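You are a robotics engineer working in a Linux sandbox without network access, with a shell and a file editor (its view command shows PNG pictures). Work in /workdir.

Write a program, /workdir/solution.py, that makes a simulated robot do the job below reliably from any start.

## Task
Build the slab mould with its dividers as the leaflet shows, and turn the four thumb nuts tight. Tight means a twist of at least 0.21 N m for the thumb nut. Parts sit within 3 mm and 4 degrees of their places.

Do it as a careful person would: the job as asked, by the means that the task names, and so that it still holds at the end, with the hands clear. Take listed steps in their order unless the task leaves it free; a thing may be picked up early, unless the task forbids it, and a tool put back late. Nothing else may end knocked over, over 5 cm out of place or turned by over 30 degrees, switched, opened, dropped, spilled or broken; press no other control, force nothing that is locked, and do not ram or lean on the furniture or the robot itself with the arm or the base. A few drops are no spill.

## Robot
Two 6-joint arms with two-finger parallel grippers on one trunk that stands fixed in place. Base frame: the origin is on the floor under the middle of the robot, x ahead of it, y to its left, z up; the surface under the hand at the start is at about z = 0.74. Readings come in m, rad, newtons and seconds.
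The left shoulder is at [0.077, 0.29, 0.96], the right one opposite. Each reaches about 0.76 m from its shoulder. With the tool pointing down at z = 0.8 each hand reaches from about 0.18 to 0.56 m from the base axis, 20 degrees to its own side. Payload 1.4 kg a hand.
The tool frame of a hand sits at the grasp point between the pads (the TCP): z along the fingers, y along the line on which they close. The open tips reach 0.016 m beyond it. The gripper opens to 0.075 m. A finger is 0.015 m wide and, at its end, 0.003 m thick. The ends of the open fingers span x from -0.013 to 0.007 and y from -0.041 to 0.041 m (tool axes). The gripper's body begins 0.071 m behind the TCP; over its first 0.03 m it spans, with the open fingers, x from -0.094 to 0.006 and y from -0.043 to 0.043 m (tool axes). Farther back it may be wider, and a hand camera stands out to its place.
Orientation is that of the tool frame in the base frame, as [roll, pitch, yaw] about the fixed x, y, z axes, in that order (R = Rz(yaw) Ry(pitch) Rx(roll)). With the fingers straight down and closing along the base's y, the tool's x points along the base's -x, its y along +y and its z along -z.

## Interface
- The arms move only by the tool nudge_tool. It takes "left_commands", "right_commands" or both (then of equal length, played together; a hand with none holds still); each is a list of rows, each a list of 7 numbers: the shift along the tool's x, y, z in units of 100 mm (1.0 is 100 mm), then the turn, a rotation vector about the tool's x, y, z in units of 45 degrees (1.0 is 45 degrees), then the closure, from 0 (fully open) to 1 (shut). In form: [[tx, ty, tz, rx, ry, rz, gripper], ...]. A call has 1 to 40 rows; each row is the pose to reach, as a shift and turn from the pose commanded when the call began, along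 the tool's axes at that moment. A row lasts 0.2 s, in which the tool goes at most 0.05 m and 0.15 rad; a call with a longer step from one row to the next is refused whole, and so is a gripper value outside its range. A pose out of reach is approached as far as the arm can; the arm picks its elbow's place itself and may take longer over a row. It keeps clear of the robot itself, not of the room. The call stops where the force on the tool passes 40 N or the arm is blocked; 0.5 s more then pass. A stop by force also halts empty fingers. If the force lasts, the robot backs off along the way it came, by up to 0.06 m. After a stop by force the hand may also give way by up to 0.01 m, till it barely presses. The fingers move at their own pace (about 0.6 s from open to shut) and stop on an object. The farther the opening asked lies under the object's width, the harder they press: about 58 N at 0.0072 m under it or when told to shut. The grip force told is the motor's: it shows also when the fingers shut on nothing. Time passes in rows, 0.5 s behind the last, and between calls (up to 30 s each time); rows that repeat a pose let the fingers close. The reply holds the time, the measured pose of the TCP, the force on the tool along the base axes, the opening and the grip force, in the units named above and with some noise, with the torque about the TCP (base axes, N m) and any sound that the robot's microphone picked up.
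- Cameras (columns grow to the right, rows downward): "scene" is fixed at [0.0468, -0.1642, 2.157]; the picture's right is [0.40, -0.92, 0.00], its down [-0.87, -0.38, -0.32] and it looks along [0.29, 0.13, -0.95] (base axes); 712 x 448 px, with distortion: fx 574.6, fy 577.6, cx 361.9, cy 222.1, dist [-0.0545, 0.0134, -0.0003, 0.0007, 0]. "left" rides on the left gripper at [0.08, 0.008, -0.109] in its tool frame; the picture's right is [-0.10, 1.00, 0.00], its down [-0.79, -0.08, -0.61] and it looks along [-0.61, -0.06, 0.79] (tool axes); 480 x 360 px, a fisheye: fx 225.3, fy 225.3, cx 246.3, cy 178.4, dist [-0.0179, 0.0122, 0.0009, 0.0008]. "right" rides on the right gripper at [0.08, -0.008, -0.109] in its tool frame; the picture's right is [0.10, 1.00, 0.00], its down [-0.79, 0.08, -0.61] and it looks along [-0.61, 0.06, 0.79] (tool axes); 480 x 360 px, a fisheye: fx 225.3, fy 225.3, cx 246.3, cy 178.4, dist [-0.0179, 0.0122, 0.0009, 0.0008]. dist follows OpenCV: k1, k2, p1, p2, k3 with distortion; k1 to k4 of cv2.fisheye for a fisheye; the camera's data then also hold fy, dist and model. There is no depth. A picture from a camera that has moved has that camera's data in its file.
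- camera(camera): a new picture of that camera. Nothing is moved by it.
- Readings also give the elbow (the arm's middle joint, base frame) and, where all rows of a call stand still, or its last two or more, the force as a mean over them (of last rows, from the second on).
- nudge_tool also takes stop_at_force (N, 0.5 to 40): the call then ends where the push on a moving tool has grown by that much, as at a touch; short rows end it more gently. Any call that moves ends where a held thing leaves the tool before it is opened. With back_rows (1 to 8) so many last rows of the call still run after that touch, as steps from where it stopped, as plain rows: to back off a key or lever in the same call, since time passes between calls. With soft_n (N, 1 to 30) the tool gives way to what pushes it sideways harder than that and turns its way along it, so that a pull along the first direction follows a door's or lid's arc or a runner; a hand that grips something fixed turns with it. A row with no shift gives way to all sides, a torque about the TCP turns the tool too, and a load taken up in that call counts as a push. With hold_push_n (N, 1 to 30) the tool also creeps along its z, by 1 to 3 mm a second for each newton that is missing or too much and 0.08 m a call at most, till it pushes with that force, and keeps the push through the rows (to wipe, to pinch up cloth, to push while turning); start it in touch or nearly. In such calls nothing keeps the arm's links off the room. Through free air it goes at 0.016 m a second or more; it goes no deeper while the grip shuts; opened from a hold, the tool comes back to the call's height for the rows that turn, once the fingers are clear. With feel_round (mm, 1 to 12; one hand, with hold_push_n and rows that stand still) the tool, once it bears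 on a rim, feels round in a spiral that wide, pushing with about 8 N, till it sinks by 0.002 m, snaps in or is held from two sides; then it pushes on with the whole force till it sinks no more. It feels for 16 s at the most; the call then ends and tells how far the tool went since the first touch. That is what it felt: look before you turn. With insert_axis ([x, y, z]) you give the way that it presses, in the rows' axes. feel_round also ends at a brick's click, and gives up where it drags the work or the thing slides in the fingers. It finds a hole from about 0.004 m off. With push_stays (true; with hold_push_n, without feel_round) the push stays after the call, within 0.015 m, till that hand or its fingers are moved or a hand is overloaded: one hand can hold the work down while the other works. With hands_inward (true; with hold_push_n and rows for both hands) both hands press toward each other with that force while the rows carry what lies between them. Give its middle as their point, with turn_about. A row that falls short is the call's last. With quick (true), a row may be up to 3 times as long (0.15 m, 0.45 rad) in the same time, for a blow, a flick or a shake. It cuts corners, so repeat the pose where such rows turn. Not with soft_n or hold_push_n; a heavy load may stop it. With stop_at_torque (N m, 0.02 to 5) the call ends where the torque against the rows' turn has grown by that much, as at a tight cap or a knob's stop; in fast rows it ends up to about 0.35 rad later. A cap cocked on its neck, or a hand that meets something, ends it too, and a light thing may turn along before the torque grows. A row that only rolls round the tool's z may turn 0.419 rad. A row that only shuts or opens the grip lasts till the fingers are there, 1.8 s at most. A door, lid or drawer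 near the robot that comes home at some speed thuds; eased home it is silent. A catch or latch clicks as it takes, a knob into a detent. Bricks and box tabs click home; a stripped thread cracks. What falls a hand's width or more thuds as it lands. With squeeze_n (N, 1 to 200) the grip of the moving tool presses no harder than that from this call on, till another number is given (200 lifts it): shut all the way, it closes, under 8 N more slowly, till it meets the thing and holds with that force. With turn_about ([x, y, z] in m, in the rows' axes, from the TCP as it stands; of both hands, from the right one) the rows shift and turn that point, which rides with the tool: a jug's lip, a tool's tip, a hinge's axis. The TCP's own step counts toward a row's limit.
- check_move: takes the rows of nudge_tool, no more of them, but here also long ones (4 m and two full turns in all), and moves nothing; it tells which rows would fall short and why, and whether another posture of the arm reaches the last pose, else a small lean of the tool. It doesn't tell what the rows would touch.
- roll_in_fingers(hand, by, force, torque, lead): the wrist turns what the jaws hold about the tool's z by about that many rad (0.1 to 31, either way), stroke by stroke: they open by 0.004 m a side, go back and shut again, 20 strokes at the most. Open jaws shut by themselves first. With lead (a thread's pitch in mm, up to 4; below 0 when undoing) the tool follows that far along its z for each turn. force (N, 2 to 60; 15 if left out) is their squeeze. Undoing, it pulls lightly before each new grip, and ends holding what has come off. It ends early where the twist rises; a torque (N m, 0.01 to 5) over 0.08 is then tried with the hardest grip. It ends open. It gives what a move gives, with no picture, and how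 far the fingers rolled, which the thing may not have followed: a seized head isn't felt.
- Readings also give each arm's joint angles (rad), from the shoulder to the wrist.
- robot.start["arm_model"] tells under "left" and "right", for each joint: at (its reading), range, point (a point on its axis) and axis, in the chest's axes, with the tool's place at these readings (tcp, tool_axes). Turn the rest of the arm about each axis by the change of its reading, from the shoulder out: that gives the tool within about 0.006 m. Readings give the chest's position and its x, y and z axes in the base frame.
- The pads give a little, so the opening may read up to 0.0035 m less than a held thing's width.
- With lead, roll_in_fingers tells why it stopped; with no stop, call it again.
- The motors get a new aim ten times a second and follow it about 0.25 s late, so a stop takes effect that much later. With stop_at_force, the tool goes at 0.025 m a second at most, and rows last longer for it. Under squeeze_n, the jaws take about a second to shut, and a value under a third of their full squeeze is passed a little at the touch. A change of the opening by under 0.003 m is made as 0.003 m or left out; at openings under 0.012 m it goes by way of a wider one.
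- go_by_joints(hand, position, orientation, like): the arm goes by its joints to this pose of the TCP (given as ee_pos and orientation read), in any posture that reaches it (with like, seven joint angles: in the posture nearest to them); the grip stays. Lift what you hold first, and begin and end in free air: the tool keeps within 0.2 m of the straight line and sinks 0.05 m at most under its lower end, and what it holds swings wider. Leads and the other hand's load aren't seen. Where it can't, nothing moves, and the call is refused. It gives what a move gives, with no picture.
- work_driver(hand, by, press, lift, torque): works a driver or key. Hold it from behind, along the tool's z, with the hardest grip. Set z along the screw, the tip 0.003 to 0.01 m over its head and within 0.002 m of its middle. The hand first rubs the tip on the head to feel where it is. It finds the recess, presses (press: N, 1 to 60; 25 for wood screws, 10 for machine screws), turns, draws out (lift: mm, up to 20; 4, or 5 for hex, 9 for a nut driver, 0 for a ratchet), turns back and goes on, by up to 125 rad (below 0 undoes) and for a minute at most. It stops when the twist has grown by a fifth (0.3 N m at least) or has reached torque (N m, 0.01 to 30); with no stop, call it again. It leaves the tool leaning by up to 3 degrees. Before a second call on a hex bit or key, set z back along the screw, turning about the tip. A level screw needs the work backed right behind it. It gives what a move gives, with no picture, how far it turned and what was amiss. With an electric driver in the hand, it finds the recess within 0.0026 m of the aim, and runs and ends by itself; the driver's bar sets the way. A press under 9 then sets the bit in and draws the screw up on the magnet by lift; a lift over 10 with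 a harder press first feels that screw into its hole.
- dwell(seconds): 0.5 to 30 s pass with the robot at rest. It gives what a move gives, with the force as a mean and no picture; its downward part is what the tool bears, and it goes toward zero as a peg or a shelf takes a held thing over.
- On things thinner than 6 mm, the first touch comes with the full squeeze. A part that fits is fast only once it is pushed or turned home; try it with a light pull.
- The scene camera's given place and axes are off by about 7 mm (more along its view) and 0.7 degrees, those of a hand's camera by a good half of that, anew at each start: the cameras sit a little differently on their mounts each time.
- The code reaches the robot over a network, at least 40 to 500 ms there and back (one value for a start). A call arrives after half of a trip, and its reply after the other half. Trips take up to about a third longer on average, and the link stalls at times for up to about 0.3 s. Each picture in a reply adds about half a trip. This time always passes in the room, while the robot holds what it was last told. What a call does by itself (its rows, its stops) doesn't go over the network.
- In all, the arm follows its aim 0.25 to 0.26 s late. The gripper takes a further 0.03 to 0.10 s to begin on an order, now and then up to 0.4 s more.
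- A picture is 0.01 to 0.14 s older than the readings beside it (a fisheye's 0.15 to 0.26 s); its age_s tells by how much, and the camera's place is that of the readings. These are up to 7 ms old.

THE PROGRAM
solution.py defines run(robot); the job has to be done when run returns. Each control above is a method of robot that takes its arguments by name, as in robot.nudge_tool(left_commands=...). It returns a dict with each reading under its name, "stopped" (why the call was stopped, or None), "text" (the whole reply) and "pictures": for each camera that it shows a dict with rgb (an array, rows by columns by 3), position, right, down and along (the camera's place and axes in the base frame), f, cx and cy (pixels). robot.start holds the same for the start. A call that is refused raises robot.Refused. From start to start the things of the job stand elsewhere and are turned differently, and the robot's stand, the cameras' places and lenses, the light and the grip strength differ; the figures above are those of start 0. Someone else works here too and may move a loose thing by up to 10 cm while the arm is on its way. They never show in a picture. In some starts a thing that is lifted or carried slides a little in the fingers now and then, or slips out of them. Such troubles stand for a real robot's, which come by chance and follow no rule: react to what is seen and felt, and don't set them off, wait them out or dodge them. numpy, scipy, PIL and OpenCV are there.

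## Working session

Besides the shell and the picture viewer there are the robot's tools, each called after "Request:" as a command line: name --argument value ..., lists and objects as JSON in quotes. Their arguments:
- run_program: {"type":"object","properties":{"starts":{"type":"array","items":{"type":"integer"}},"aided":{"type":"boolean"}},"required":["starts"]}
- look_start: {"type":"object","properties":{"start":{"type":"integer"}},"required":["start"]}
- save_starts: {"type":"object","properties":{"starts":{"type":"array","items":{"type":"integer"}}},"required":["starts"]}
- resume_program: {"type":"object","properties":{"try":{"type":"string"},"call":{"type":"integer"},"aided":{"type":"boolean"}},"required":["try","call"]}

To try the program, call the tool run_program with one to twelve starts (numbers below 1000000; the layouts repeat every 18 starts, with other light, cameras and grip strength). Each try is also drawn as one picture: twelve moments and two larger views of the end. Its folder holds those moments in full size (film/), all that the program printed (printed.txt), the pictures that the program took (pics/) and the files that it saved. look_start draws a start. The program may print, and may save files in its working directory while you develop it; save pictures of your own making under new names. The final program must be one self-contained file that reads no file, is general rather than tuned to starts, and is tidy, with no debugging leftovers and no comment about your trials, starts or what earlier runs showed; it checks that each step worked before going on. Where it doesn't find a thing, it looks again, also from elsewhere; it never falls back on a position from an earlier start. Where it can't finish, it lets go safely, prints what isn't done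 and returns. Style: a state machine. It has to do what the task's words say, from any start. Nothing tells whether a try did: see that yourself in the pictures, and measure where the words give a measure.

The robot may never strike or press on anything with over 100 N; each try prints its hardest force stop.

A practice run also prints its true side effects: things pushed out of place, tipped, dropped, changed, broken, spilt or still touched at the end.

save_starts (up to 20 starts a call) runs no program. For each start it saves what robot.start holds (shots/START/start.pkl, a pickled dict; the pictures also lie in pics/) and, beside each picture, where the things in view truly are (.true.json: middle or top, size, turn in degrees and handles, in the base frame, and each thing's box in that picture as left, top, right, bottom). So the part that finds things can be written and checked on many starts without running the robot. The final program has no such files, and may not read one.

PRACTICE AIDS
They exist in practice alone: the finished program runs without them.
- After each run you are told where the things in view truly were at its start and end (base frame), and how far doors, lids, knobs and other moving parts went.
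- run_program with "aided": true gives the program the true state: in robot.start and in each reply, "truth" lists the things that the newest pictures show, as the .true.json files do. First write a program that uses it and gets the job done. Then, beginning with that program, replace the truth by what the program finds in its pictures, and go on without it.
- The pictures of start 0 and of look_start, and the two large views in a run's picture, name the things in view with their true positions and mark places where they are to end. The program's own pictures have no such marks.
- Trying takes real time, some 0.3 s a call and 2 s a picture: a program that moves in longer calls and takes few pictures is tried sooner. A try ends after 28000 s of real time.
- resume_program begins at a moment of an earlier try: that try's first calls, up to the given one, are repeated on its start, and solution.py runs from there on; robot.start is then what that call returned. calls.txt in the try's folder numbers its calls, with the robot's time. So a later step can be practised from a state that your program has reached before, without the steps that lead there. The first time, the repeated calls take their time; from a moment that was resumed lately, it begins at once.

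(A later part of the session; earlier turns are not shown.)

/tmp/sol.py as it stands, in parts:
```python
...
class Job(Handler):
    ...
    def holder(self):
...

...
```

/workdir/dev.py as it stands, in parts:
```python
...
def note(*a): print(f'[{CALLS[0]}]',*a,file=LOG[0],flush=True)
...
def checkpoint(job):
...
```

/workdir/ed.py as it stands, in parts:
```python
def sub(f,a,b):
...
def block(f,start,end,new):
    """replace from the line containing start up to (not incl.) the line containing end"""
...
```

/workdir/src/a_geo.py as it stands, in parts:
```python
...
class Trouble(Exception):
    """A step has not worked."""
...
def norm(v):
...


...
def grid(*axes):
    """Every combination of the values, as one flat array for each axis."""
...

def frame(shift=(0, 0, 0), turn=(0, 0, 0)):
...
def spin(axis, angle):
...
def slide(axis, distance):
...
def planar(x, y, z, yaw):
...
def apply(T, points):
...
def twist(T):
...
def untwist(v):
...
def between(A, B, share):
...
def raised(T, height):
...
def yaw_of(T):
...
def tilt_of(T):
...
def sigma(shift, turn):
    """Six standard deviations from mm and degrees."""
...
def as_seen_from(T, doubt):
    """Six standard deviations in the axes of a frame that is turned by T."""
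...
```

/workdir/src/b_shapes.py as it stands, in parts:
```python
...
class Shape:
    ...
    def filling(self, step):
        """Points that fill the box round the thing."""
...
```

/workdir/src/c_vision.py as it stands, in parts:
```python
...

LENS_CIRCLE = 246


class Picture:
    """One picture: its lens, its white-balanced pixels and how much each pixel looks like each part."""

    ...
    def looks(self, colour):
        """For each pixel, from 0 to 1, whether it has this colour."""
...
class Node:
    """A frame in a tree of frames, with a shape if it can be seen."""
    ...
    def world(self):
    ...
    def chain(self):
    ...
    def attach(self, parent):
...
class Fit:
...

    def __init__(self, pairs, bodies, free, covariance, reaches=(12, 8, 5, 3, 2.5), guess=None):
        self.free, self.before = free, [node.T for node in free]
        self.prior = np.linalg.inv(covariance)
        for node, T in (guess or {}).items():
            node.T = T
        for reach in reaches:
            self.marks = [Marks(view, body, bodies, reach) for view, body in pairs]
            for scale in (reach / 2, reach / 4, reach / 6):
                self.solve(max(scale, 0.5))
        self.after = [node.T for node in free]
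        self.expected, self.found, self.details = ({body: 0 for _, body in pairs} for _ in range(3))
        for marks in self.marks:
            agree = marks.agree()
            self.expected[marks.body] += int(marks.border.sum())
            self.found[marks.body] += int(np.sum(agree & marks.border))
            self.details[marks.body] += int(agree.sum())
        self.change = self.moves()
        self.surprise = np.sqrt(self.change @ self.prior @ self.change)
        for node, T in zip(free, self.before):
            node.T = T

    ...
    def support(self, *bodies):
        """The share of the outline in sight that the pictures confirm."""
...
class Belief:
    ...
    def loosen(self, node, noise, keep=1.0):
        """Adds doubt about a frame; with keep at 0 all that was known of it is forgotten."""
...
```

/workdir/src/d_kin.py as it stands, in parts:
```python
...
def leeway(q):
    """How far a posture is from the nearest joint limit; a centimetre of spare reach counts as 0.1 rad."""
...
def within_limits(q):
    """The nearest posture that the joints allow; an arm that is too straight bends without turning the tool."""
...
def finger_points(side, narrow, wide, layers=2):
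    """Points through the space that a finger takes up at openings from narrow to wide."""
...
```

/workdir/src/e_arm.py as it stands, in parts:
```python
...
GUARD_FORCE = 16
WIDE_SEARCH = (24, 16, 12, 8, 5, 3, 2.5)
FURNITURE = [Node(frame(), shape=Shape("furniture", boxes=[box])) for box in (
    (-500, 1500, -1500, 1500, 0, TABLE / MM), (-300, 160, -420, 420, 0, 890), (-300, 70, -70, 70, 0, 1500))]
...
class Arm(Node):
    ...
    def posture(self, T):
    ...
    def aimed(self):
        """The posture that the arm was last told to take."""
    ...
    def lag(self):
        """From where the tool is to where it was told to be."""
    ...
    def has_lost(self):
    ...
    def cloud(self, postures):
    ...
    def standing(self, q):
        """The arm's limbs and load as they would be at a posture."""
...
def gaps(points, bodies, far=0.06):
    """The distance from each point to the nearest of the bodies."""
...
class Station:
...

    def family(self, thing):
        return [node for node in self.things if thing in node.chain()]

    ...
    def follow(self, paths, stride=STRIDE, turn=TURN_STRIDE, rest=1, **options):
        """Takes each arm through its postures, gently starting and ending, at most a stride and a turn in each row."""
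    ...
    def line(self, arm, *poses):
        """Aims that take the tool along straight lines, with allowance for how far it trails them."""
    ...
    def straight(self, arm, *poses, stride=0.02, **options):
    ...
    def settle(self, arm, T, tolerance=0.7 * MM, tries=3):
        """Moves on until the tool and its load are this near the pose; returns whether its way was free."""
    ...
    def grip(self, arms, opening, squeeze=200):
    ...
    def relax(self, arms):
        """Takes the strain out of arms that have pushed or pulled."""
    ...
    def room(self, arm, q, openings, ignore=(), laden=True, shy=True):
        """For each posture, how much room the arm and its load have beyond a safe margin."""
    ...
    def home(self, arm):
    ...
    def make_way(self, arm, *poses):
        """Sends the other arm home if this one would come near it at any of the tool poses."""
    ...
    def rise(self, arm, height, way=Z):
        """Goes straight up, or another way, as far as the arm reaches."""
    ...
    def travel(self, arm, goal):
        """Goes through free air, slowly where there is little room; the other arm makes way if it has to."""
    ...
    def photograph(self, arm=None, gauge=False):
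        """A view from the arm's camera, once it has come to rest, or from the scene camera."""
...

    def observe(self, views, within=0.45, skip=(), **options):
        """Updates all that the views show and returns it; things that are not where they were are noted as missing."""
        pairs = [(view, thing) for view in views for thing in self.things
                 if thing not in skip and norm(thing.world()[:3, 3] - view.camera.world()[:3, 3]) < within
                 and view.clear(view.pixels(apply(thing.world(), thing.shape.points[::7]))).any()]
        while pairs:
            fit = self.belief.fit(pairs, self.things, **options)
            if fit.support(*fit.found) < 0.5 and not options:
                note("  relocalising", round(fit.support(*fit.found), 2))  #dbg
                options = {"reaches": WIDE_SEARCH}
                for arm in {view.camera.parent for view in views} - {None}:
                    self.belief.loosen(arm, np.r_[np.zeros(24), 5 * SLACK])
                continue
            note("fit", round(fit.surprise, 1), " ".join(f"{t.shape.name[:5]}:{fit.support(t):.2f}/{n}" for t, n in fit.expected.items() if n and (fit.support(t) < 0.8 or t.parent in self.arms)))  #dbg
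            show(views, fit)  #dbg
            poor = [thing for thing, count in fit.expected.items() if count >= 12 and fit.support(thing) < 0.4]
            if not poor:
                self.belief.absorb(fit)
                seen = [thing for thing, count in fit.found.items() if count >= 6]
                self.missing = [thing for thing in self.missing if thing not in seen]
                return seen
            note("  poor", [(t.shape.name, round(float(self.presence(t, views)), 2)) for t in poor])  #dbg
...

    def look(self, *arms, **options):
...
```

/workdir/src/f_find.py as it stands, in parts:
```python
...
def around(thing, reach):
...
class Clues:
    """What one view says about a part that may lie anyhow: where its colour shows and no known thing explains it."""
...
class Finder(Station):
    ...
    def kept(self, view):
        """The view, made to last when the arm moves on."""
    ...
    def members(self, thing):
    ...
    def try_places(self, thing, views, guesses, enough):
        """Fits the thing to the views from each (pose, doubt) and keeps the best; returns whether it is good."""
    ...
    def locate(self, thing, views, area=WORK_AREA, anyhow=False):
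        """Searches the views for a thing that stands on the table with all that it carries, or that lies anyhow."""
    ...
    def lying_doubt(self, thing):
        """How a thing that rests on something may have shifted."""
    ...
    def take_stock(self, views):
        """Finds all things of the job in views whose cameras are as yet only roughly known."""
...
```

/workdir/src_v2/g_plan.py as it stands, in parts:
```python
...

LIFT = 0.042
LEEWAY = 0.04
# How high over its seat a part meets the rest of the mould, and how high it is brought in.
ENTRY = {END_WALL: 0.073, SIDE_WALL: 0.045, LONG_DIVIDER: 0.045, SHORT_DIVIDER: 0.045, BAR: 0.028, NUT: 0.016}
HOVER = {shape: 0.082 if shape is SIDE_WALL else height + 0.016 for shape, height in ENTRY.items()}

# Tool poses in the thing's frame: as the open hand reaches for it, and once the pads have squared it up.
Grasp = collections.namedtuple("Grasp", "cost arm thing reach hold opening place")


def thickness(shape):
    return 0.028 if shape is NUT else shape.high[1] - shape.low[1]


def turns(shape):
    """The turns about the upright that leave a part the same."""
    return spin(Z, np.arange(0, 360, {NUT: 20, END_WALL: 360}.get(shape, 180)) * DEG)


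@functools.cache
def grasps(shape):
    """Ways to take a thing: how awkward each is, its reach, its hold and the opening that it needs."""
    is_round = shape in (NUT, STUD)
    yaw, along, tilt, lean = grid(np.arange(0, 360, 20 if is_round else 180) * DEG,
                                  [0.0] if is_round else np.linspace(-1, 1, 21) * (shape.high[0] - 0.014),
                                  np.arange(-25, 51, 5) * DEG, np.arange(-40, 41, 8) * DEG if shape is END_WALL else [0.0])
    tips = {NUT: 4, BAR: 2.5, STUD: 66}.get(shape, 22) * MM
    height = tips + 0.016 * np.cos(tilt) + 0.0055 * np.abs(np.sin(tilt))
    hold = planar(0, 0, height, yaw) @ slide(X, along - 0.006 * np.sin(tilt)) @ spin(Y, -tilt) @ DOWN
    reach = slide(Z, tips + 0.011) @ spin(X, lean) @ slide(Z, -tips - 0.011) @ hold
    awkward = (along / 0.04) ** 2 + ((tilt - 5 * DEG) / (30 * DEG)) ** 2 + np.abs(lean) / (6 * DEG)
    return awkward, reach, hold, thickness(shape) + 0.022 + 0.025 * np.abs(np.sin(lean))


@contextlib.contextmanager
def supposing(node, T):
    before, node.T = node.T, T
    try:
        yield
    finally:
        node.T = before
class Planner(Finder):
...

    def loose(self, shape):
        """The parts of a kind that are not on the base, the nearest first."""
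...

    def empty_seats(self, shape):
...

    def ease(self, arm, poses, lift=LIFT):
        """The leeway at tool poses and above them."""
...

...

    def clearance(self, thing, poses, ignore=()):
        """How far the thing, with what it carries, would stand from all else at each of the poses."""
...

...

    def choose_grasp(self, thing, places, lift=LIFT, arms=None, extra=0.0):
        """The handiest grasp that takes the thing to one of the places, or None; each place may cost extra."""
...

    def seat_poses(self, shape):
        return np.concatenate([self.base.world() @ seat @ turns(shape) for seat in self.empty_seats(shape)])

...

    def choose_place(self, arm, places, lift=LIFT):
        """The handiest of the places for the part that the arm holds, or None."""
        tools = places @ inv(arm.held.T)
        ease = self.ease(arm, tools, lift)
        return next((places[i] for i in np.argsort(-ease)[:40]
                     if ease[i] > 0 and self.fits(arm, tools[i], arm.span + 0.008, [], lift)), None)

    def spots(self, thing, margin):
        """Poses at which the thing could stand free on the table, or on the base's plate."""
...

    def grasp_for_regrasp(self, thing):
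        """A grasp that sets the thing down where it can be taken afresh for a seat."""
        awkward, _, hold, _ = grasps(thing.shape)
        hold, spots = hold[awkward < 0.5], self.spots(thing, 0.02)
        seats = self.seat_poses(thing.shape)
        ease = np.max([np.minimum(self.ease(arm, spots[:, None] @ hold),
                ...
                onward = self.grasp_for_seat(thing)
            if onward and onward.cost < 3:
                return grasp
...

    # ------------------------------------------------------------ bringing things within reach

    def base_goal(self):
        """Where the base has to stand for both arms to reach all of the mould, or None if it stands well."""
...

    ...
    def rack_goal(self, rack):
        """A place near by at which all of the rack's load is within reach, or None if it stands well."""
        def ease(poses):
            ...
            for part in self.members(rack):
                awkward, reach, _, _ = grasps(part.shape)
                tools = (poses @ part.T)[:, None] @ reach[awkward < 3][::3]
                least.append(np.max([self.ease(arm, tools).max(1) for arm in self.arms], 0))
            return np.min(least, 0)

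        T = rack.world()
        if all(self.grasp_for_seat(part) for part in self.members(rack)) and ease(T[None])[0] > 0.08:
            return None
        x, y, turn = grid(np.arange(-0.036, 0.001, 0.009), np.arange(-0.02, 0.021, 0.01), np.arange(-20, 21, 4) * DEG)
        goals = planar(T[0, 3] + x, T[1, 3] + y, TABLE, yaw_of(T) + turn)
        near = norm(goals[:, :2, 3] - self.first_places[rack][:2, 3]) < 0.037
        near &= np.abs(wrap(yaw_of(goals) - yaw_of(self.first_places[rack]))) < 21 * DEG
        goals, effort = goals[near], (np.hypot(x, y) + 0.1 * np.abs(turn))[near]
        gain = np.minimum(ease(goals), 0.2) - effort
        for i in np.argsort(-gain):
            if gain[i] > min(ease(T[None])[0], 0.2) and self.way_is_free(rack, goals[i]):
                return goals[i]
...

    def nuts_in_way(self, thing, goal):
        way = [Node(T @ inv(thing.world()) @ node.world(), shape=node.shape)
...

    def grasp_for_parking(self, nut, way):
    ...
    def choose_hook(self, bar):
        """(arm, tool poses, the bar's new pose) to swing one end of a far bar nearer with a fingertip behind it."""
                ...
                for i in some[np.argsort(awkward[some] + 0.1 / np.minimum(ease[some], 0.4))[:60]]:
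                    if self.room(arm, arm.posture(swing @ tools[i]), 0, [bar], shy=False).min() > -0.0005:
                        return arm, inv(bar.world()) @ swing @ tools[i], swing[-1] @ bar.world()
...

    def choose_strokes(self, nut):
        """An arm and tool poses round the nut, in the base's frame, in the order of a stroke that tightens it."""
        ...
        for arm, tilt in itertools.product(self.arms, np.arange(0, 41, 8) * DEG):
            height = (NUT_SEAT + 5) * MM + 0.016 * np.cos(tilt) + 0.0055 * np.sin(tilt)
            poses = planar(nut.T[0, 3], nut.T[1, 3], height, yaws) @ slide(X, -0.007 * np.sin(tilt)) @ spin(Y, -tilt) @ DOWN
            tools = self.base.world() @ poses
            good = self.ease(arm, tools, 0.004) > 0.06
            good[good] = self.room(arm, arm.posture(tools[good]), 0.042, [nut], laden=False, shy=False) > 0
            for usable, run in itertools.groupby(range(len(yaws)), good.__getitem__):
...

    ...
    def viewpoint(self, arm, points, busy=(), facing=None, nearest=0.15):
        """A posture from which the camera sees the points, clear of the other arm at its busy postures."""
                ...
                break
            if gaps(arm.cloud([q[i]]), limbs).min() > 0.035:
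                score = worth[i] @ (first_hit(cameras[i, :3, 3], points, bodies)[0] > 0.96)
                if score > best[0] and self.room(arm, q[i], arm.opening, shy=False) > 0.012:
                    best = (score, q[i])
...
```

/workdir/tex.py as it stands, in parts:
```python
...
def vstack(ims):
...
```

```bash
cd /workdir; cat > /tmp/e3.py <<'E'
from ed import *
sub('c_vision.py','''LENS_CIRCLE = 246
''','''LENS_CIRCLE = 246
# How far from the model's edges those of the picture are sought, in pixels, round by round.
NEAR_SEARCH = (12, 8, 5, 3, 2.5)
WIDE_SEARCH = (24, 16) + NEAR_SEARCH
''')
sub('c_vision.py','reaches=(12, 8, 5, 3, 2.5), guess','reaches=NEAR_SEARCH, guess')
sub('e_arm.py','''WIDE_SEARCH = (24, 16, 12, 8, 5, 3, 2.5)
''','')
sub('e_arm.py','def observe(self, views, within=0.45, skip=(), **options):','def observe(self, views, within=0.45, skip=(), reaches=NEAR_SEARCH):')
sub('e_arm.py','''            fit = self.belief.fit(pairs, self.things, **options)
            if fit.support(*fit.found) < 0.5 and not options:''','''            fit = self.belief.fit(pairs, self.things, reaches=reaches)
            if fit.support(*fit.found) < 0.5 and reaches is NEAR_SEARCH:''')
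sub('e_arm.py','''options = {"reaches": WIDE_SEARCH}''','reaches = WIDE_SEARCH')
sub('e_arm.py','''    def family(self, thing):''','''    def holder(self):
        return next((arm for arm in self.arms if arm.held), None)

    def family(self, thing):''')

block('g_plan.py','LIFT = 0.042','@contextlib.contextmanager','''LIFT = 0.042
HAND_OVER_LIFT = 0.07
LEEWAY = 0.05
# How high over its seat a part meets the rest of the mould, and how high it is brought in.
ENTRY = {END_WALL: 0.073, SIDE_WALL: 0.045, LONG_DIVIDER: 0.045, SHORT_DIVIDER: 0.045, BAR: 0.028, NUT: 0.016}
HOVER = {shape: 0.085 if shape is SIDE_WALL else height + 0.02 for shape, height in ENTRY.items()}
STEADY = (END_WALL, SIDE_WALL, BAR, NUT)
RACK_SHIFT, RACK_TURN = 0.042, 24 * DEG

# In the thing's frame: the tool as the open hand reaches for it and once the pads have squared it up, and the
# way from which the hand comes. The span is the thing's width between the pads.
Hold = collections.namedtuple("Hold", "awkward reach hold way span opening")
Grasp = collections.namedtuple("Grasp", Hold._fields + ("cost", "arm", "thing", "place"))


def thickness(shape):
    return 0.028 if shape is NUT else shape.size[1]


def turns(shape):
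    """The turns about the upright that leave a part the same."""
    return spin(Z, np.arange(0, 360, {NUT: 20, END_WALL: 360}.get(shape, 180)) * DEG)


def pinch(yaw, along, tips, tilt):
    """Tool poses that straddle a long thing, with the fingertips at a height."""
    height = tips + 0.016 * np.cos(tilt) + 0.0055 * np.abs(np.sin(tilt))
    return planar(0, 0, height, yaw) @ slide(X, along - 0.006 * np.sin(tilt)) @ spin(Y, -tilt) @ DOWN


def awkwardness(along, tilt):
    return (along / 0.04) ** 2 + ((tilt - 5 * DEG) / (30 * DEG)) ** 2


@functools.cache
def upright_holds(shape):
    """Ways to take a thing from its top."""
    is_round = shape in (NUT, STUD)
    yaw, along, tilt, lean = grid(np.arange(0, 360, 20 if is_round else 180) * DEG,
                                  [0.0] if is_round else np.linspace(-1, 1, 21) * (shape.high[0] - 0.014),
                                  np.arange(-25, 51, 5) * DEG, np.arange(-40, 41, 8) * DEG if shape is END_WALL else [0.0])
    tips = {NUT: 4, BAR: 2.5, STUD: 66}.get(shape, 22) * MM
    hold, span = pinch(yaw, along, tips, tilt), np.full(len(yaw), thickness(shape))
    reach = slide(Z, tips + 0.011) @ spin(X, lean) @ slide(Z, -tips - 0.011) @ hold
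    return Hold(awkwardness(along, tilt) + np.abs(lean) / (6 * DEG), reach, hold, np.tile(Z, (len(yaw), 1)), span,
                span + 0.022 + 0.025 * np.abs(np.sin(lean)))


@functools.cache
def any_holds(shape):
    """Ways to take a part from any side."""
    if shape is NUT:
        yaw, tilt = grid(np.arange(0, 360, 15) * DEG, np.arange(0, 360, 15) * DEG)
        hold, span = planar(0, 0, 0.011, yaw) @ spin(Y, tilt) @ slide(Z, 0.011) @ DOWN, np.full(len(yaw), thickness(NUT))
        return Hold(0 * yaw, hold, hold, -hold[:, :3, 2], span, span + 0.022)
    alongs = np.array([0, -10, 10, -36, 36, -44, 44, -80, 80]) * MM
    quarter, yaw, along, tilt, depth = grid(np.arange(4), [0, np.pi], alongs[np.abs(alongs) < shape.high[0] - 0.014],
                                            np.arange(-20, 51, 10) * DEG, np.array([3.3, 7, 11, 20]) * MM)
    side, span = frame(shape.middle) @ spin(X, quarter * np.pi / 2), shape.size[1 + quarter % 2]
    hold = side @ pinch(yaw, along, shape.size[2 - quarter % 2] / 2 - depth, tilt)
    return Hold(awkwardness(along, tilt) + 4 - 200 * depth, hold, hold, side[:, :3, 2], span, span + 0.022)


''')
block('g_plan.py','def ease(self, arm, poses','def clearance(self, thing','''    def stands(self, thing):
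        return thing.T[2, 3] < TABLE + 0.003 and tilt_of(thing.T) < 5 * DEG

    def ease(self, arm, poses, lift=LIFT, way=Z):
        """The leeway at tool poses and on the way to them."""
        return np.minimum(leeway(arm.posture(poses)), leeway(arm.posture(slide(way, lift) @ poses)))

    def elbow_room(self, arm, pose, openings, ignore, lift=LIFT, way=Z, astray=0.0):
        """The least room that the hand has as it comes to the pose and shuts, if it goes so far astray."""
        poses = slide(way, np.linspace(0, lift, 3)) @ pose
        if astray:
            poses = np.concatenate([slide(axis, astray) @ poses[:2] for axis in (X, -X, Y, -Y)])
        return self.room(arm, arm.posture(poses), openings, ignore, laden=False, shy=False).min()

''')
block('g_plan.py','def choose_grasp(self, thing','def seat_poses(self','''    def choose_grasp(self, thing, places, lift=LIFT, arms=None, extra=0.0, holds=upright_holds):
        """The handiest grasp that takes the thing to one of the places, or None; each place may cost extra."""
        holds, T = holds(thing.shape), thing.world()
        ways, options = holds.way @ T[:3, :3].T, []
        for arm in arms or self.arms:
            start = self.ease(arm, T @ holds.reach, LIFT, ways)
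            some = np.flatnonzero((start > LEEWAY) & (ways[:, 2] > 0.4))
            some = some[np.argsort(holds.awkward[some])[:max(40000 // len(places), 200)]]
            if len(some):
                ease = np.minimum(start[some], self.ease(arm, places[:, None] @ holds.hold[some], lift))
                cost = holds.awkward[some] + 4 * (1 - ways[some, 2]) + 0.25 / np.clip(ease, LEEWAY, 0.8) + np.reshape(extra, (-1, 1))
                cost += self.random.uniform(0, self.restlessness, len(some))
                cost[ease < LEEWAY] = np.inf
                options += [(cost[p, g], arm, some[g], p) for g in range(len(some))
                            for p in np.argsort(cost[:, g])[:8] if cost[p, g] < np.inf]
        ignore = [thing, self.base] if thing.shape is STUD else [thing]

        @functools.cache
        def can_take(arm, g, astray):
            return self.elbow_room(arm, T @ holds.reach[g], (holds.span[g], holds.opening[g]), ignore, LIFT, ways[g], astray) > 0

        @functools.cache
        def can_place(arm, g, p, astray):
            return self.elbow_room(arm, places[p] @ holds.hold[g], holds.span[g] + np.array([0, 0.013]), ignore, lift, Z, astray) > 0

        best = None
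        for cost, arm, g, p in sorted(options, key=lambda option: option[0]):
            if best and cost > best.cost or can_take.cache_info().misses + can_place.cache_info().misses > (120 if best else 700):
                break
            if can_take(arm, g, 0) and can_place(arm, g, p, 0):
                cost += 2.5 * (not can_take(arm, g, 0.004)) + 1.5 * (not can_place(arm, g, p, 0.002))
                if not best or cost < best.cost:
                    best = Grasp(*(values[g] for values in holds), cost, arm, thing, places[p])
        return best

''')
block('g_plan.py','def choose_place(self, arm','def spots(self, thing','''    def choose_place(self, arm, places, lift=LIFT):
        """The handiest of the places for the part that the arm holds, or None."""
        tools = places @ inv(arm.held.T)
        ease, openings = self.ease(arm, tools, lift), (arm.span, arm.span + 0.008)
        return next((places[i] for i in np.argsort(-ease)[:40]
                     if ease[i] > 0 and self.elbow_room(arm, tools[i], openings, [], lift) > -0.002), None)

''')
block('g_plan.py','def grasp_for_regrasp(self','seats = self.seat_poses(thing.shape)','''    def grasp_for_regrasp(self, thing):
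        """A grasp that sets the thing down where it can be taken afresh for a seat."""
        holds, spots = upright_holds(thing.shape), self.spots(thing, 0.02)
        hold = holds.hold[holds.awkward < 0.5]
''')
sub('g_plan.py','''            if onward and onward.cost < 3:''','''            if onward and onward.cost < 4:''')
sub('g_plan.py','''    # ------------------------------------------------------------ bringing things within reach
''','''    def grasp_for_hand_over(self, thing):
        """A grasp that just lifts the thing, however it lies."""
        lifted = raised(thing.world(), 0.06)[None]
        options = [self.choose_grasp(thing, lifted, 0.01, holds=holds) for holds in (upright_holds, any_holds)]
        return min(filter(None, options), key=lambda grasp: grasp.cost, default=None)

    def choose_hand_over(self, giver, seats):
        """A grasp by which the other hand takes the held part by its top, with the part's place in the air, or None."""
        part, taker, holds = giver.held, self.other(giver), upright_holds(giver.held.shape)
        some = np.flatnonzero((holds.awkward < 6) & (holds.opening == holds.opening.min()))
        hand = np.vstack([finger_points(side, holds.span[0], holds.opening.min()) for side in (-1, 1)] + LIMB_POINTS[:4])
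        gap = gaps(apply(part.world() @ holds.hold[some], hand), giver.standing(giver.q)[:5]).min(1)
        some, gap = some[gap > 0.004], gap[gap > 0.004]
        x, y, z, yaw, pitch, roll = self.random.uniform((0.28, -0.15, 0.9, -np.pi, -0.5, -2), (0.45, 0.15, 1.0, np.pi, 0.5, 2), (20000, 6)).T
        places = planar(x, y, z, yaw) @ spin(Y, pitch) @ spin(X, roll)
        giving = self.ease(giver, places @ inv(part.T), 0.05, -(places @ inv(part.T))[:, :3, 2])
        places, giving = places[giving > 0.15][:400], giving[giving > 0.15][:400]
        if not len(some) or not len(places):
            return None
        ease = np.minimum(self.ease(taker, places[:, None] @ holds.hold[some], HAND_OVER_LIFT, places[:, None, :3, 2]), giving[:, None])
        onward = self.ease(taker, seats[:, None] @ holds.hold[some], HOVER[part.shape]).max(0)
        cost = holds.awkward[some] + 0.04 / np.minimum(gap, 0.025) + 0.6 / np.clip(ease, 0.01, 0.5) + 0.3 / np.clip(onward, 0.03, 0.3)
        for p, g in zip(*np.unravel_index(np.argsort(cost, None)[:150], cost.shape)):
            q = giver.posture(places[p] @ inv(part.T))
            way = taker.posture(places[p] @ slide(Z, np.array([0, HAND_OVER_LIFT])) @ holds.hold[some[g]])
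            rooms = [self.room(arm, postures, [WIDEST], [part], shy=False).min() for arm, postures in ((giver, q), (taker, way))]
            apart = min(gaps(taker.cloud(way), giver.standing(q)[5:-1]).min(), gaps(giver.cloud([q]), taker.standing(way[0])[5:]).min())
            if ease[p, g] > 0.1 and min(rooms) > 0.02 and apart > 0.02:
                return Grasp(*(values[some[g]] for values in holds), cost[p, g], taker, part, places[p])
        return None

    # ------------------------------------------------------------ bringing things within reach
''')
sub('g_plan.py','''                awkward, reach, _, _ = grasps(part.shape)
                tools = (poses @ part.T)[:, None] @ reach[awkward < 3][::3]
''','''                holds = upright_holds(part.shape)
                tools = (poses @ part.T)[:, None] @ holds.reach[holds.awkward < 3][::3]
''')
sub('g_plan.py','''ease(T[None])[0] > 0.08:''','''ease(T[None])[0] > 0.14:''')
sub('g_plan.py','''np.arange(-0.036, 0.001, 0.009), np.arange(-0.02, 0.021, 0.01), np.arange(-20, 21, 4) * DEG''','''np.arange(-0.04, 0.001, 0.008), np.arange(-0.03, 0.031, 0.01), np.arange(-24, 25, 4) * DEG''')
sub('g_plan.py','''[:2, 3]) < 0.037''','''[:2, 3]) < RACK_SHIFT''')
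sub('g_plan.py','''< 21 * DEG''','''< RACK_TURN + DEG''')
sub('g_plan.py','''        gain = np.minimum(ease(goals), 0.2) - effort
        for i in np.argsort(-gain):
            if gain[i] > min(ease(T[None])[0], 0.2) and''','''        gain = np.minimum(ease(goals), 0.3) - effort
        for i in np.argsort(-gain):
            if gain[i] > min(ease(T[None])[0], 0.3) and''')
sub('g_plan.py','''    def nuts_in_way(self, thing, goal):''','''    def choose_handles(self, thing, goal):
        """Grasps by which to slide the thing to the goal: the base by its two near studs, a rack by one of its parts."""
        def grasp(handle, arms=None):
            return self.choose_grasp(handle, (goal @ inv(thing.T) @ handle.world())[None], arms=arms)

        if thing is self.base:
            studs = sorted((Node(frame((x * MM, y * MM, 0)), thing, STUD) for x, y in STUDS), key=lambda stud: stud.world()[0, 3])
            grasps = [grasp(stud, [arm]) for stud, arm in zip(sorted(studs[:2], key=lambda stud: -stud.world()[1, 3]), self.arms)]
            return grasps if all(grasps) else []
        parts = sorted(self.members(thing), key=lambda part: part.world()[0, 3])
        return list(itertools.islice(filter(None, map(grasp, parts)), 1))

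    def nuts_in_way(self, thing, goal):''')
sub('g_plan.py','''arm.posture(swing @ tools[i]), 0, [bar], shy=False)''','''arm.posture(swing @ tools[i]), [0], [bar], shy=False)''')
sub('g_plan.py','''            height = (NUT_SEAT + 5) * MM + 0.016 * np.cos(tilt) + 0.0055 * np.sin(tilt)
            poses = planar(nut.T[0, 3], nut.T[1, 3], height, yaws) @ slide(X, -0.007 * np.sin(tilt)) @ spin(Y, -tilt) @ DOWN
''','''            poses = frame(nut.T[:3, 3] * [1, 1, 0]) @ pinch(yaws, 0.0, (NUT_SEAT + 5) * MM, tilt)
''')
sub('g_plan.py','''arm.posture(tools[good]), 0.042, [nut]''','''arm.posture(tools[good]), (thickness(NUT), NUT_OPENING), [nut]''')
sub('g_plan.py','''RACK_SHIFT, RACK_TURN =''','''NUT_OPENING = 0.042
RACK_SHIFT, RACK_TURN =''')
sub('g_plan.py','''limbs).min() > 0.035:''','''limbs).min() > 0.04:''')
sub('g_plan.py','''self.room(arm, q[i], arm.opening, shy=False) > 0.012''','''self.room(arm, q[i], [arm.opening], shy=False) > 0.02''')
sub('g_plan.py','''    def loose(self, shape):''','''    restlessness = 0.0

    def loose(self, shape):''')
E
python /tmp/e3.py
cat > src/h_hand.py <<'E'
# ---------------------------------------------------------------- handling parts

# Where each hand looks from at first: place, yaw, pitch and opening.
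SURVEY = [(0.36, 0.10, 0.99, -10, 20, WIDEST), (0.48, 0.27, 0.97, 0, 30, 0.04), (0.32, 0.33, 0.99, 0, 0, 0.0)]
IN_HAND = sigma((2, 0.2, 2), (0.3, 1.5, 0.3))
CREEP = sigma((1, 0.03, 1), (0.05, 0.7, 0.05))
SET_DOWN = sigma((3, 3, 0.3), (0.2, 0.2, 2))
IN_SEAT = sigma((1, 1, 2), (1, 1, 0.5))
SEATED = 0.0028
DIP = 0.007
AMPLE_TORQUE = 0.36


def between_pads(T):
    """The tool pose that a grasp asks for, in the tool's frame, once the pads have squared the part up."""
    for _ in range(3):
        T = frame(turn=np.cross(T[:3, 1], Y)) @ T
    return slide(Y, -T[1, 3]) @ T


def upright(T, level):
    return planar(T[0, 3], T[1, 3], level, yaw_of(T))


class Handler(Planner):
    """Takes things, watches them in the hand and sets them in their places."""

    # ------------------------------------------------------------ looking for things

    def survey_views(self):
        views = []
        for arm in self.arms:
            for x, y, z, yaw, pitch, opening in SURVEY:
                pose = planar(x, y * arm.side, z, yaw * arm.side * DEG) @ spin(Y, -pitch * DEG) @ DOWN
                pose = pose @ untwist(self.random.uniform(-1, 1, 6) * sigma(20, 10) * min(self.restlessness, 1))
                arm.opening = 0 if arm.held else opening
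                self.travel(arm, within_limits(arm.posture(pose)))
                views.append(self.kept(self.photograph(arm, gauge=arm.opening > 0)))
        return views + [self.kept(self.photograph())]

    def face(self, arm, points, **options):
        """Takes an empty hand to where its camera sees the points."""
        arm.opening = 0
        self.travel(arm, self.viewpoint(arm, points, **options))

    def search(self, thing):
        """Finds a thing that has moved or fallen: round its last place first, then all over the table."""
        last, family, anyhow = thing.world(), self.family(thing), thing.shape in SEATS
        points = apply(upright(last, TABLE), np.stack(grid([-0.1, 0, 0.1], [-0.1, 0, 0.1], [0.03]), 1))
        views = []
        for arm in self.arms:
            if not arm.held:
                self.face(arm, points, nearest=0.22)
                views.append(self.photograph(arm))
                self.observe(views[-1:], skip=family)
                self.kept(views[-1])
                self.travel(arm, self.home(arm))
        if not self.locate(thing, views + [self.kept(self.photograph())], around(thing, 0.27), anyhow):
            views += self.survey_views()
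            self.observe(views, within=3, skip=family)
            if not self.locate(thing, views, WORK_AREA, anyhow):
                raise Trouble(f"the {thing.shape.name} is not in sight")

    def search_in_hand(self, arm):
        """Finds how a part has slid between the pads."""
        part, other = arm.held, self.other(arm)
        self.face(other, apply(part.world(), part.shape.filling(1)), facing=arm.T[:3, 1])
        views = [self.photograph(each) for each in self.arms]
        x, z, turn = grid(np.linspace(-0.02, 0.02, 11), np.linspace(-0.02, 0.02, 11), np.linspace(-60, 60, 31) * DEG)
        poses = slide(X, x) @ slide(Z, z) @ spin(Y, turn) @ part.T
        known = [thing for thing in self.things if thing is not part]
        merit = sum(Clues(view, part.shape, known).merit(arm.T @ poses) for view in views)
        if not self.try_places(part, views, [(T, as_seen_from(T, 2 * IN_HAND)) for T in poses[np.argsort(-merit)[:4]]], 1):
            raise Trouble(f"the {part.shape.name} is not seen in the hand")

    def doubt(self, thing, times):
        """Allows for the thing to have shifted a little."""
        whole = thing.chain()[-1]
        if whole in self.arms:
            self.belief.loosen(thing, times * as_seen_from(thing.T, CREEP))
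        else:
            self.belief.loosen(whole, times * self.lying_doubt(whole))
        if whole.shape in RACK_LOADS:
            self.belief.loosen(thing, IN_RACK)

    def behold(self, things, arms, times=1):
        """Looks at things, and searches wider for those that are not quite where they were."""
        views = [self.photograph(arm) for arm in arms]
        for reaches in (NEAR_SEARCH, WIDE_SEARCH):
            for thing in things:
                self.doubt(thing, times)
            seen = self.observe(views, reaches=reaches)
            if set(seen) & set(self.family(self.base)):
                seen += [thing for thing in things if self.base in thing.chain()]
            seen += [arm.held for arm in self.arms if arm.held and arm.held.shape is NUT]
            things, times = [thing for thing in things if thing not in seen], 6
            if not things:
                return
        self.missing += things
        raise Trouble(f"the {things[0].shape.name} is not where it was")

    # ------------------------------------------------------------ taking and letting go

    def come_down(self, arm, thing, pose, opening, lift=LIFT, way=Z):
        """Brings the hand to a pose in the thing's frame, looking at the thing as it comes."""
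        def short_by(distance):
            return thing.world() @ slide(way, distance) @ pose

        arm.opening = opening
        self.travel(arm, arm.posture(short_by(lift)))
        for distance in (0.62 * lift, 0):
            self.behold([thing], [arm])
            if self.straight(arm, short_by(distance), stride=0.01, stop_at_force=GUARD_FORCE):
                raise Trouble("the hand has met something")
        if not self.settle(arm, short_by(0), 1.5 * MM, 2):
            raise Trouble("the hand has met something")

    def shut_on(self, grasps, squeeze=200):
        self.grip([grasp.arm for grasp in grasps], 0, squeeze)
        note("gripped", [round(grasp.arm.width / MM, 1) for grasp in grasps])  #dbg
        for grasp in grasps:
            if not -min(3.6 * MM, grasp.span / 2) < grasp.arm.width - grasp.span < 3 * MM:
                raise Trouble(f"the {grasp.thing.shape.name} is not between the fingers")

    def take_hold(self, grasp):
        """Shuts the hand on a part; a thin one that lies flat is felt for and held gently."""
        arm, thing = grasp.arm, grasp.thing
        by_edges = grasp.span > 0.04
        if by_edges:
            self.straight(arm, thing.world() @ slide(grasp.way, -0.002) @ grasp.reach, stride=0.002, stop_at_force=6)
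        self.shut_on([grasp], 30 if by_edges else 200)
        thing.T = between_pads(inv(arm.T) @ thing.world() @ grasp.reach) @ inv(grasp.hold)
        thing.parent, arm.held, arm.span = arm, thing, arm.width
        self.belief.loosen(thing, as_seen_from(thing.T, IN_HAND), keep=0)

    def pick_up(self, grasp):
        arm, thing = grasp.arm, grasp.thing
        self.make_way(arm, *(thing.world() @ slide(grasp.way, [0, LIFT]) @ grasp.reach))
        self.come_down(arm, thing, grasp.reach, grasp.opening, LIFT, grasp.way)
        self.take_hold(grasp)
        self.rise(arm, 0.07)
        self.behold([thing], [arm])

    def hand_over(self, grasp):
        taker, giver, part = grasp.arm, self.other(grasp.arm), grasp.thing
        self.travel(taker, self.home(taker))
        self.travel(giver, giver.posture(grasp.place @ inv(part.T)))
        self.come_down(taker, part, grasp.reach, grasp.opening, HAND_OVER_LIFT)
        self.take_hold(grasp)
        giver.held = None
        self.grip([giver], giver.span + 0.02)
        self.rise(giver, 0.06, -giver.T[:3, 2])
        self.travel(giver, self.home(giver))
        self.behold([part], [taker], 2)

    def bring(self, arm, pose, tolerance=0.7 * MM, tries=3):
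        """Brings the held part to a pose; returns whether its way was free."""
        return self.settle(arm, pose @ inv(arm.held.T), tolerance, tries)

    def lower(self, arm, *poses, force=14, stride=0.005):
        """Takes the held part through poses till it meets resistance; returns how far it is above the last."""
        self.straight(arm, *(pose @ inv(arm.held.T) for pose in poses), stride=stride, stop_at_force=force)
        return self.misfit(arm.held, poses[-1])[:, 2].mean()

    def misfit(self, part, pose):
        """How far the part's corners lie from where they would at the pose."""
        corners = np.array([[0, 0, 0.011]]) if part.shape is NUT else part.shape.filling(1)
        return apply(part.world(), corners) - apply(pose, corners)

    def let_go(self, arm, parent, lift=LIFT):
        part = arm.held
        self.relax([arm])
        part.attach(parent)
        arm.held = None
        self.grip([arm], arm.span + 0.014)
        self.rise(arm, lift)

    def set_down(self, arm, place):
        """Stands the held part on the table or on the plate."""
        part = arm.held
        self.make_way(arm, place @ inv(part.T))
        self.travel(arm, arm.posture(raised(place, 0.03) @ inv(part.T)))
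        self.behold([part], [arm])
        self.bring(arm, raised(place, 0.008), 1.5 * MM, 2)
        self.lower(arm, raised(place, -0.002), force=8)
        self.let_go(arm, None)
        part.T = upright(part.T, place[2, 3])
        self.belief.loosen(part, SET_DOWN, keep=0)
        self.behold([part], [arm])

    # ------------------------------------------------------------ bringing things within reach

    def drag(self, thing, grasps, goal):
        """Slides a thing over the table by its handles."""
        first, arms = grasps[0], [grasp.arm for grasp in grasps]
        self.make_way(first.arm, first.thing.world() @ first.reach, first.place @ first.hold)
        for grasp in grasps:
            self.come_down(grasp.arm, grasp.thing, grasp.reach, grasp.opening)
        self.shut_on(grasps)
        holds = {arm: inv(thing.T) @ arm.T for arm in arms}
        for _ in range(2):
            self.follow({arm: self.line(arm, goal @ holds[arm]) for arm in arms}, stride=0.008, turn=0.03)
            note("dragged", [(arm.lag() / MM).round(1) for arm in arms], [self.reply[arm.hand + "_wrist_force"] for arm in arms])  #dbg
        self.relax(arms)
        thing.T = upright(between(*(arm.T @ inv(holds[arm]) for arm in (arms[0], arms[-1])), 0.5), TABLE)
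        if thing.shape in RACK_LOADS:
            self.belief.loosen(first.thing, 3 * IN_RACK)
        self.grip(arms, first.opening)
        self.follow({arm: self.line(arm, raised(arm.T, LIFT)) for arm in arms}, stride=0.02)
        self.behold([first.thing], arms, 4)

    def hook(self, bar, arm, sweep, outcome):
        self.make_way(arm, *(bar.world() @ sweep), raised(bar.world() @ sweep[-1], 0.04))
        self.come_down(arm, bar, sweep[0], 0, 0.03)
        self.straight(arm, *(bar.world() @ sweep[1:]), stride=0.008, turn=0.04)
        self.rise(arm, 0.04)
        bar.T = outcome
        self.missing.append(bar)

    # ------------------------------------------------------------ building

    def insert(self, arm, seat, end):
        """Lowers the held part into its seat, with the other hand's camera looking on; returns whether it went in."""
        part, other = arm.held, self.other(arm)
        shape, entry = part.shape, ENTRY[part.shape]

        def over(height, shift=0.0, dip=0.0):
            return self.base.world() @ seat @ frame((shift * end, 0, height), (0, end * dip / shape.high[0], 0))

        tools, cameras = np.array([over(HOVER[shape]), over(entry), over(0)]) @ inv(part.T), [arm]
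        if shape is NUT:
            self.make_way(arm, *tools)
        self.travel(arm, arm.posture(tools[0]))
        if shape is not NUT:
            self.face(other, apply(over(entry + 0.008), shape.filling(1)), busy=arm.posture(tools), facing=over(0)[:3, 1])
            cameras.append(other)
        self.behold([part, self.base], cameras)
        self.bring(arm, over(entry + 0.01), tries=2)
        self.behold([part], cameras)
        if shape in (END_WALL, BAR, NUT):
            entered = self.thread(arm, over, entry)
        else:
            entered = self.slot(arm, over, entry, cameras)
        if entered and shape is not NUT:
            entered = self.press_home(arm, over(0), cameras)
        if entered:
            self.let_go(arm, self.base, 0.012 if shape is NUT else LIFT)
        else:
            self.relax([arm])
            self.rise(arm, over(HOVER[shape])[2, 3] - part.world()[2, 3])
        return entered

    def thread(self, arm, over, entry):
        """Starts a part with holes on its studs."""
        self.bring(arm, over(entry + 0.002), 1 * MM)
        short = self.lower(arm, over(entry - 0.009), force=9, stride=0.002)
        note("threaded", round(short / MM, 1), (twist(inv(over(entry - 0.009)) @ arm.held.world()) / sigma(1, 1)).round(1), (arm.lag() / MM).round(1), self.reply[arm.hand + "_wrist_force"])  #dbg
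        return short < 0.005

    def slot(self, arm, over, entry, cameras):
        """Starts a wall or divider: one end dips in and is pushed against its stop, which lets the other end follow."""
        self.bring(arm, over(entry + DIP + 0.002, -0.002, DIP))
        if self.lower(arm, over(entry - 0.001, -0.002, DIP), force=9, stride=0.003) > 0.005:
            return False
        self.bring(arm, over(entry - 0.001, 0.003, DIP))
        note("pushed", (twist(inv(over(entry - 0.001, 0, DIP)) @ arm.held.world()) / sigma(1, 1)).round(1), (arm.lag() / MM).round(1), self.reply[arm.hand + "_wrist_force"])  #dbg
        self.lower(arm, over(entry - 0.01, 0.0015), force=9, stride=0.002, turn=0.015)
        self.behold([arm.held], cameras, 3)
        note("slotted", (twist(inv(over(entry - 0.01)) @ arm.held.world()) / sigma(1, 1)).round(1), (arm.lag() / MM).round(1), self.reply[arm.hand + "_wrist_force"])  #dbg
        return self.misfit(arm.held, over(0))[:, 2].max() < entry - 0.003

    def press_home(self, arm, pose, cameras):
        """Lowers a part that has been started all the way; where it sticks, the hand eases off and looks."""
        for _ in range(3):
            self.relax([arm])
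            short = self.lower(arm, raised(pose, -0.002)) - 0.002
            note("lowered", round(short / MM, 1), (twist(inv(pose) @ arm.held.world()) / sigma(1, 1)).round(1), (arm.lag() / MM).round(1), self.reply[arm.hand + "_wrist_force"])  #dbg
            if short > 0.0015:
                self.behold([arm.held], cameras, 3)
            if self.misfit(arm.held, pose)[:, 2].max() < SEATED:
                return True
        return False

    # ------------------------------------------------------------ the thumb nuts

    def twist_felt(self, arm):
        return self.reply[arm.hand + "_ft_torque"][2]

    def reach_for_nut(self, nut):
        """Brings an open hand round a nut on its stud; returns the arm and the postures of a stroke."""
        arm, stroke = self.choose_strokes(nut)
        arm.opening = NUT_OPENING
        if norm(arm.T[:2, 3] - nut.world()[:2, 3]) < 0.02:
            self.rise(arm, 0.02)
        self.make_way(arm, *(self.base.world() @ stroke[::6]))
        self.come_down(arm, nut, inv(nut.T) @ stroke[0], NUT_OPENING, 0.025)
        return arm, self.base.world() @ stroke

    def roll(self, arm, poses, **options):
        return self.follow({arm: arm.posture(poses)}, stride=0.02, turn=0.36, quick=True, **options)

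    def grip_nut(self, arm, nut, squeeze):
        self.grip([arm], 0, squeeze)
        if abs(arm.width - thickness(NUT)) > 4 * MM:
            self.missing.append(nut)
            raise Trouble("the thumb nut is not between the fingers")

    def screw_down(self, nut):
        """Runs the nut down with a light grip, then tightens it with a firm one; returns the twist that it took."""
        arm, stroke = self.reach_for_nut(nut)
        turned = 0
        while turned < 9 * 2 * np.pi:
            self.grip_nut(arm, nut, 14)
            cut = self.roll(arm, raised(stroke, -1.5 * MM), stop_at_torque=0.12)
            reached = np.argmin(norm(arm.posture(stroke) - arm.q))
            turned += reached * 5 * DEG
            felt = self.twist_felt(arm)
            note("stroke", round(turned / 2 / np.pi, 2), cut and "cut", felt, ((arm.aimed() - arm.q) * 1e3).round())  #dbg
            self.grip([arm], NUT_OPENING)
            self.roll(arm, stroke[reached::-1])
            if cut or felt > 0.15:
                felt = self.tighten(arm, nut, stroke)
                if felt >= AMPLE_TORQUE:
                    self.rise(arm, 0.03)
                    return felt
        raise Trouble("the thumb nut does not get tight")

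    def tighten(self, arm, nut, stroke):
        """Turns on in small steps until the twist is ample; returns the twist felt."""
        first = max(len(stroke) // 2 - 6, 0)
        self.roll(arm, stroke[:first + 1])
        self.grip_nut(arm, nut, 200)
        angle = felt = 0
        while felt < AMPLE_TORQUE and angle < min(60, 5 * len(stroke[first + 1:])) * DEG:
            angle += (4 if felt < 0.2 else 2) * DEG
            self.follow({arm: arm.posture(between(stroke[first], stroke[first + 1], angle / (5 * DEG)))[None]}, stride=0.01, rest=3)
            felt = self.twist_felt(arm)
            note("  tighten", round(angle / DEG, 1), felt, ((arm.aimed() - arm.q) * 1e3).round(), round(yaw_of(arm.T) / DEG, 1), self.reply[arm.hand + "_wrist_force"])  #dbg
        self.relax([arm])
        self.grip([arm], NUT_OPENING)
        if felt < AMPLE_TORQUE:
            self.roll(arm, stroke[first::-1])
        return felt
E
python - <<'E'
from ed import *
sub('h_hand.py','''    def lower(self, arm, *poses, force=14, stride=0.005):''','''    def lower(self, arm, pose, force=14, stride=0.005, turn=0.04):''')
sub('h_hand.py','''        """Takes the held part through poses till it meets resistance; returns how far it is above the last."""
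        self.straight(arm, *(pose @ inv(arm.held.T) for pose in poses), stride=stride, stop_at_force=force)
        return self.misfit(arm.held, poses[-1])[:, 2].mean()''','''        """Takes the held part toward a pose till it meets resistance; returns how far above that it has stayed."""
        self.straight(arm, pose @ inv(arm.held.T), stride=stride, turn=turn, stop_at_force=force)
        return self.misfit(arm.held, pose)[:, 2].mean()''')
E
cat > src/i_job.py <<'E'
# ---------------------------------------------------------------- the job as a state machine

MOST_TROUBLES = 12
MOST_PICKS = 10


class Job(Handler):
    """Each state is a method that does one step, checks it and names the next state."""

    def __init__(self, robot):
        super().__init__(robot)
        self.state, self.troubles, self.picks = "survey", 0, 0
        self.grasp = self.spot = self.seat = self.goal = self.part = None
        self.to_arrange, self.twists = [], {}

    def work(self):
        while self.state:
            checkpoint(self)  #dbg
            try:
                self.state = getattr(self, self.state)()
            except (Trouble, self.robot.Refused, ValueError, np.linalg.LinAlgError) as trouble:
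                note("TROUBLE", self.state, trouble, "" if isinstance(trouble, Trouble) else __import__("traceback").format_exc())  #dbg
                print(f"{self.state}: {trouble}")
                self.troubles += 1
                self.restlessness = 0.5 * (self.troubles - 1)
                if self.state in ("give_up", "withdraw"):
                    self.state = "report"
                else:
                    self.state = "recover" if self.troubles <= MOST_TROUBLES else "give_up"

    def advanced(self):
        self.troubles = self.picks = self.restlessness = 0

    def due(self):
        """The kind of part that the leaflet asks for next."""
        return None if self.to_arrange else next((shape for shape in SEATS if self.empty_seats(shape)), None)

    def strays(self):
        """Parts that have fallen over or lie on top of something."""
        return [thing for thing in self.things if thing.shape in SEATS and thing.parent is None and not self.stands(thing)]

    def slack_nuts(self):
        return [nut for nut in self.things if nut.shape is NUT and nut.parent is self.base and nut not in self.twists]

    # ------------------------------------------------------------ the states

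    def survey(self):
        self.take_stock(self.survey_views())
        self.to_arrange = [thing for thing in self.things if thing is self.base or thing.shape in RACK_LOADS]
        self.advanced()
        return "choose"

    def choose(self):
        if self.missing:
            return "find"
        if self.holder():
            return "carry"
        if self.strays():
            return "plan"
        if self.to_arrange:
            return "arrange"
        if self.slack_nuts():
            return "screw"
        return "plan" if self.due() else "withdraw"

    def find(self):
        """Looks for a thing that is not where it was."""
        thing = self.missing[0]
        if thing.parent in self.arms:
            self.search_in_hand(thing.parent)
        elif thing.parent and thing.shape in SEATS and self.is_alone_missing(thing):
            thing.attach(None)
            self.twists.pop(thing, None)
            self.search(thing)
        else:
            thing = thing.chain()[-1]
            self.search(thing)
        self.missing = [node for node in self.missing if thing not in node.chain()]
        if thing.parent is None and thing.shape in SEATS:
            self.adopt(thing)
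        return "choose"

    def is_alone_missing(self, part):
        """Whether the base or rack that carried the part is still seen in its place."""
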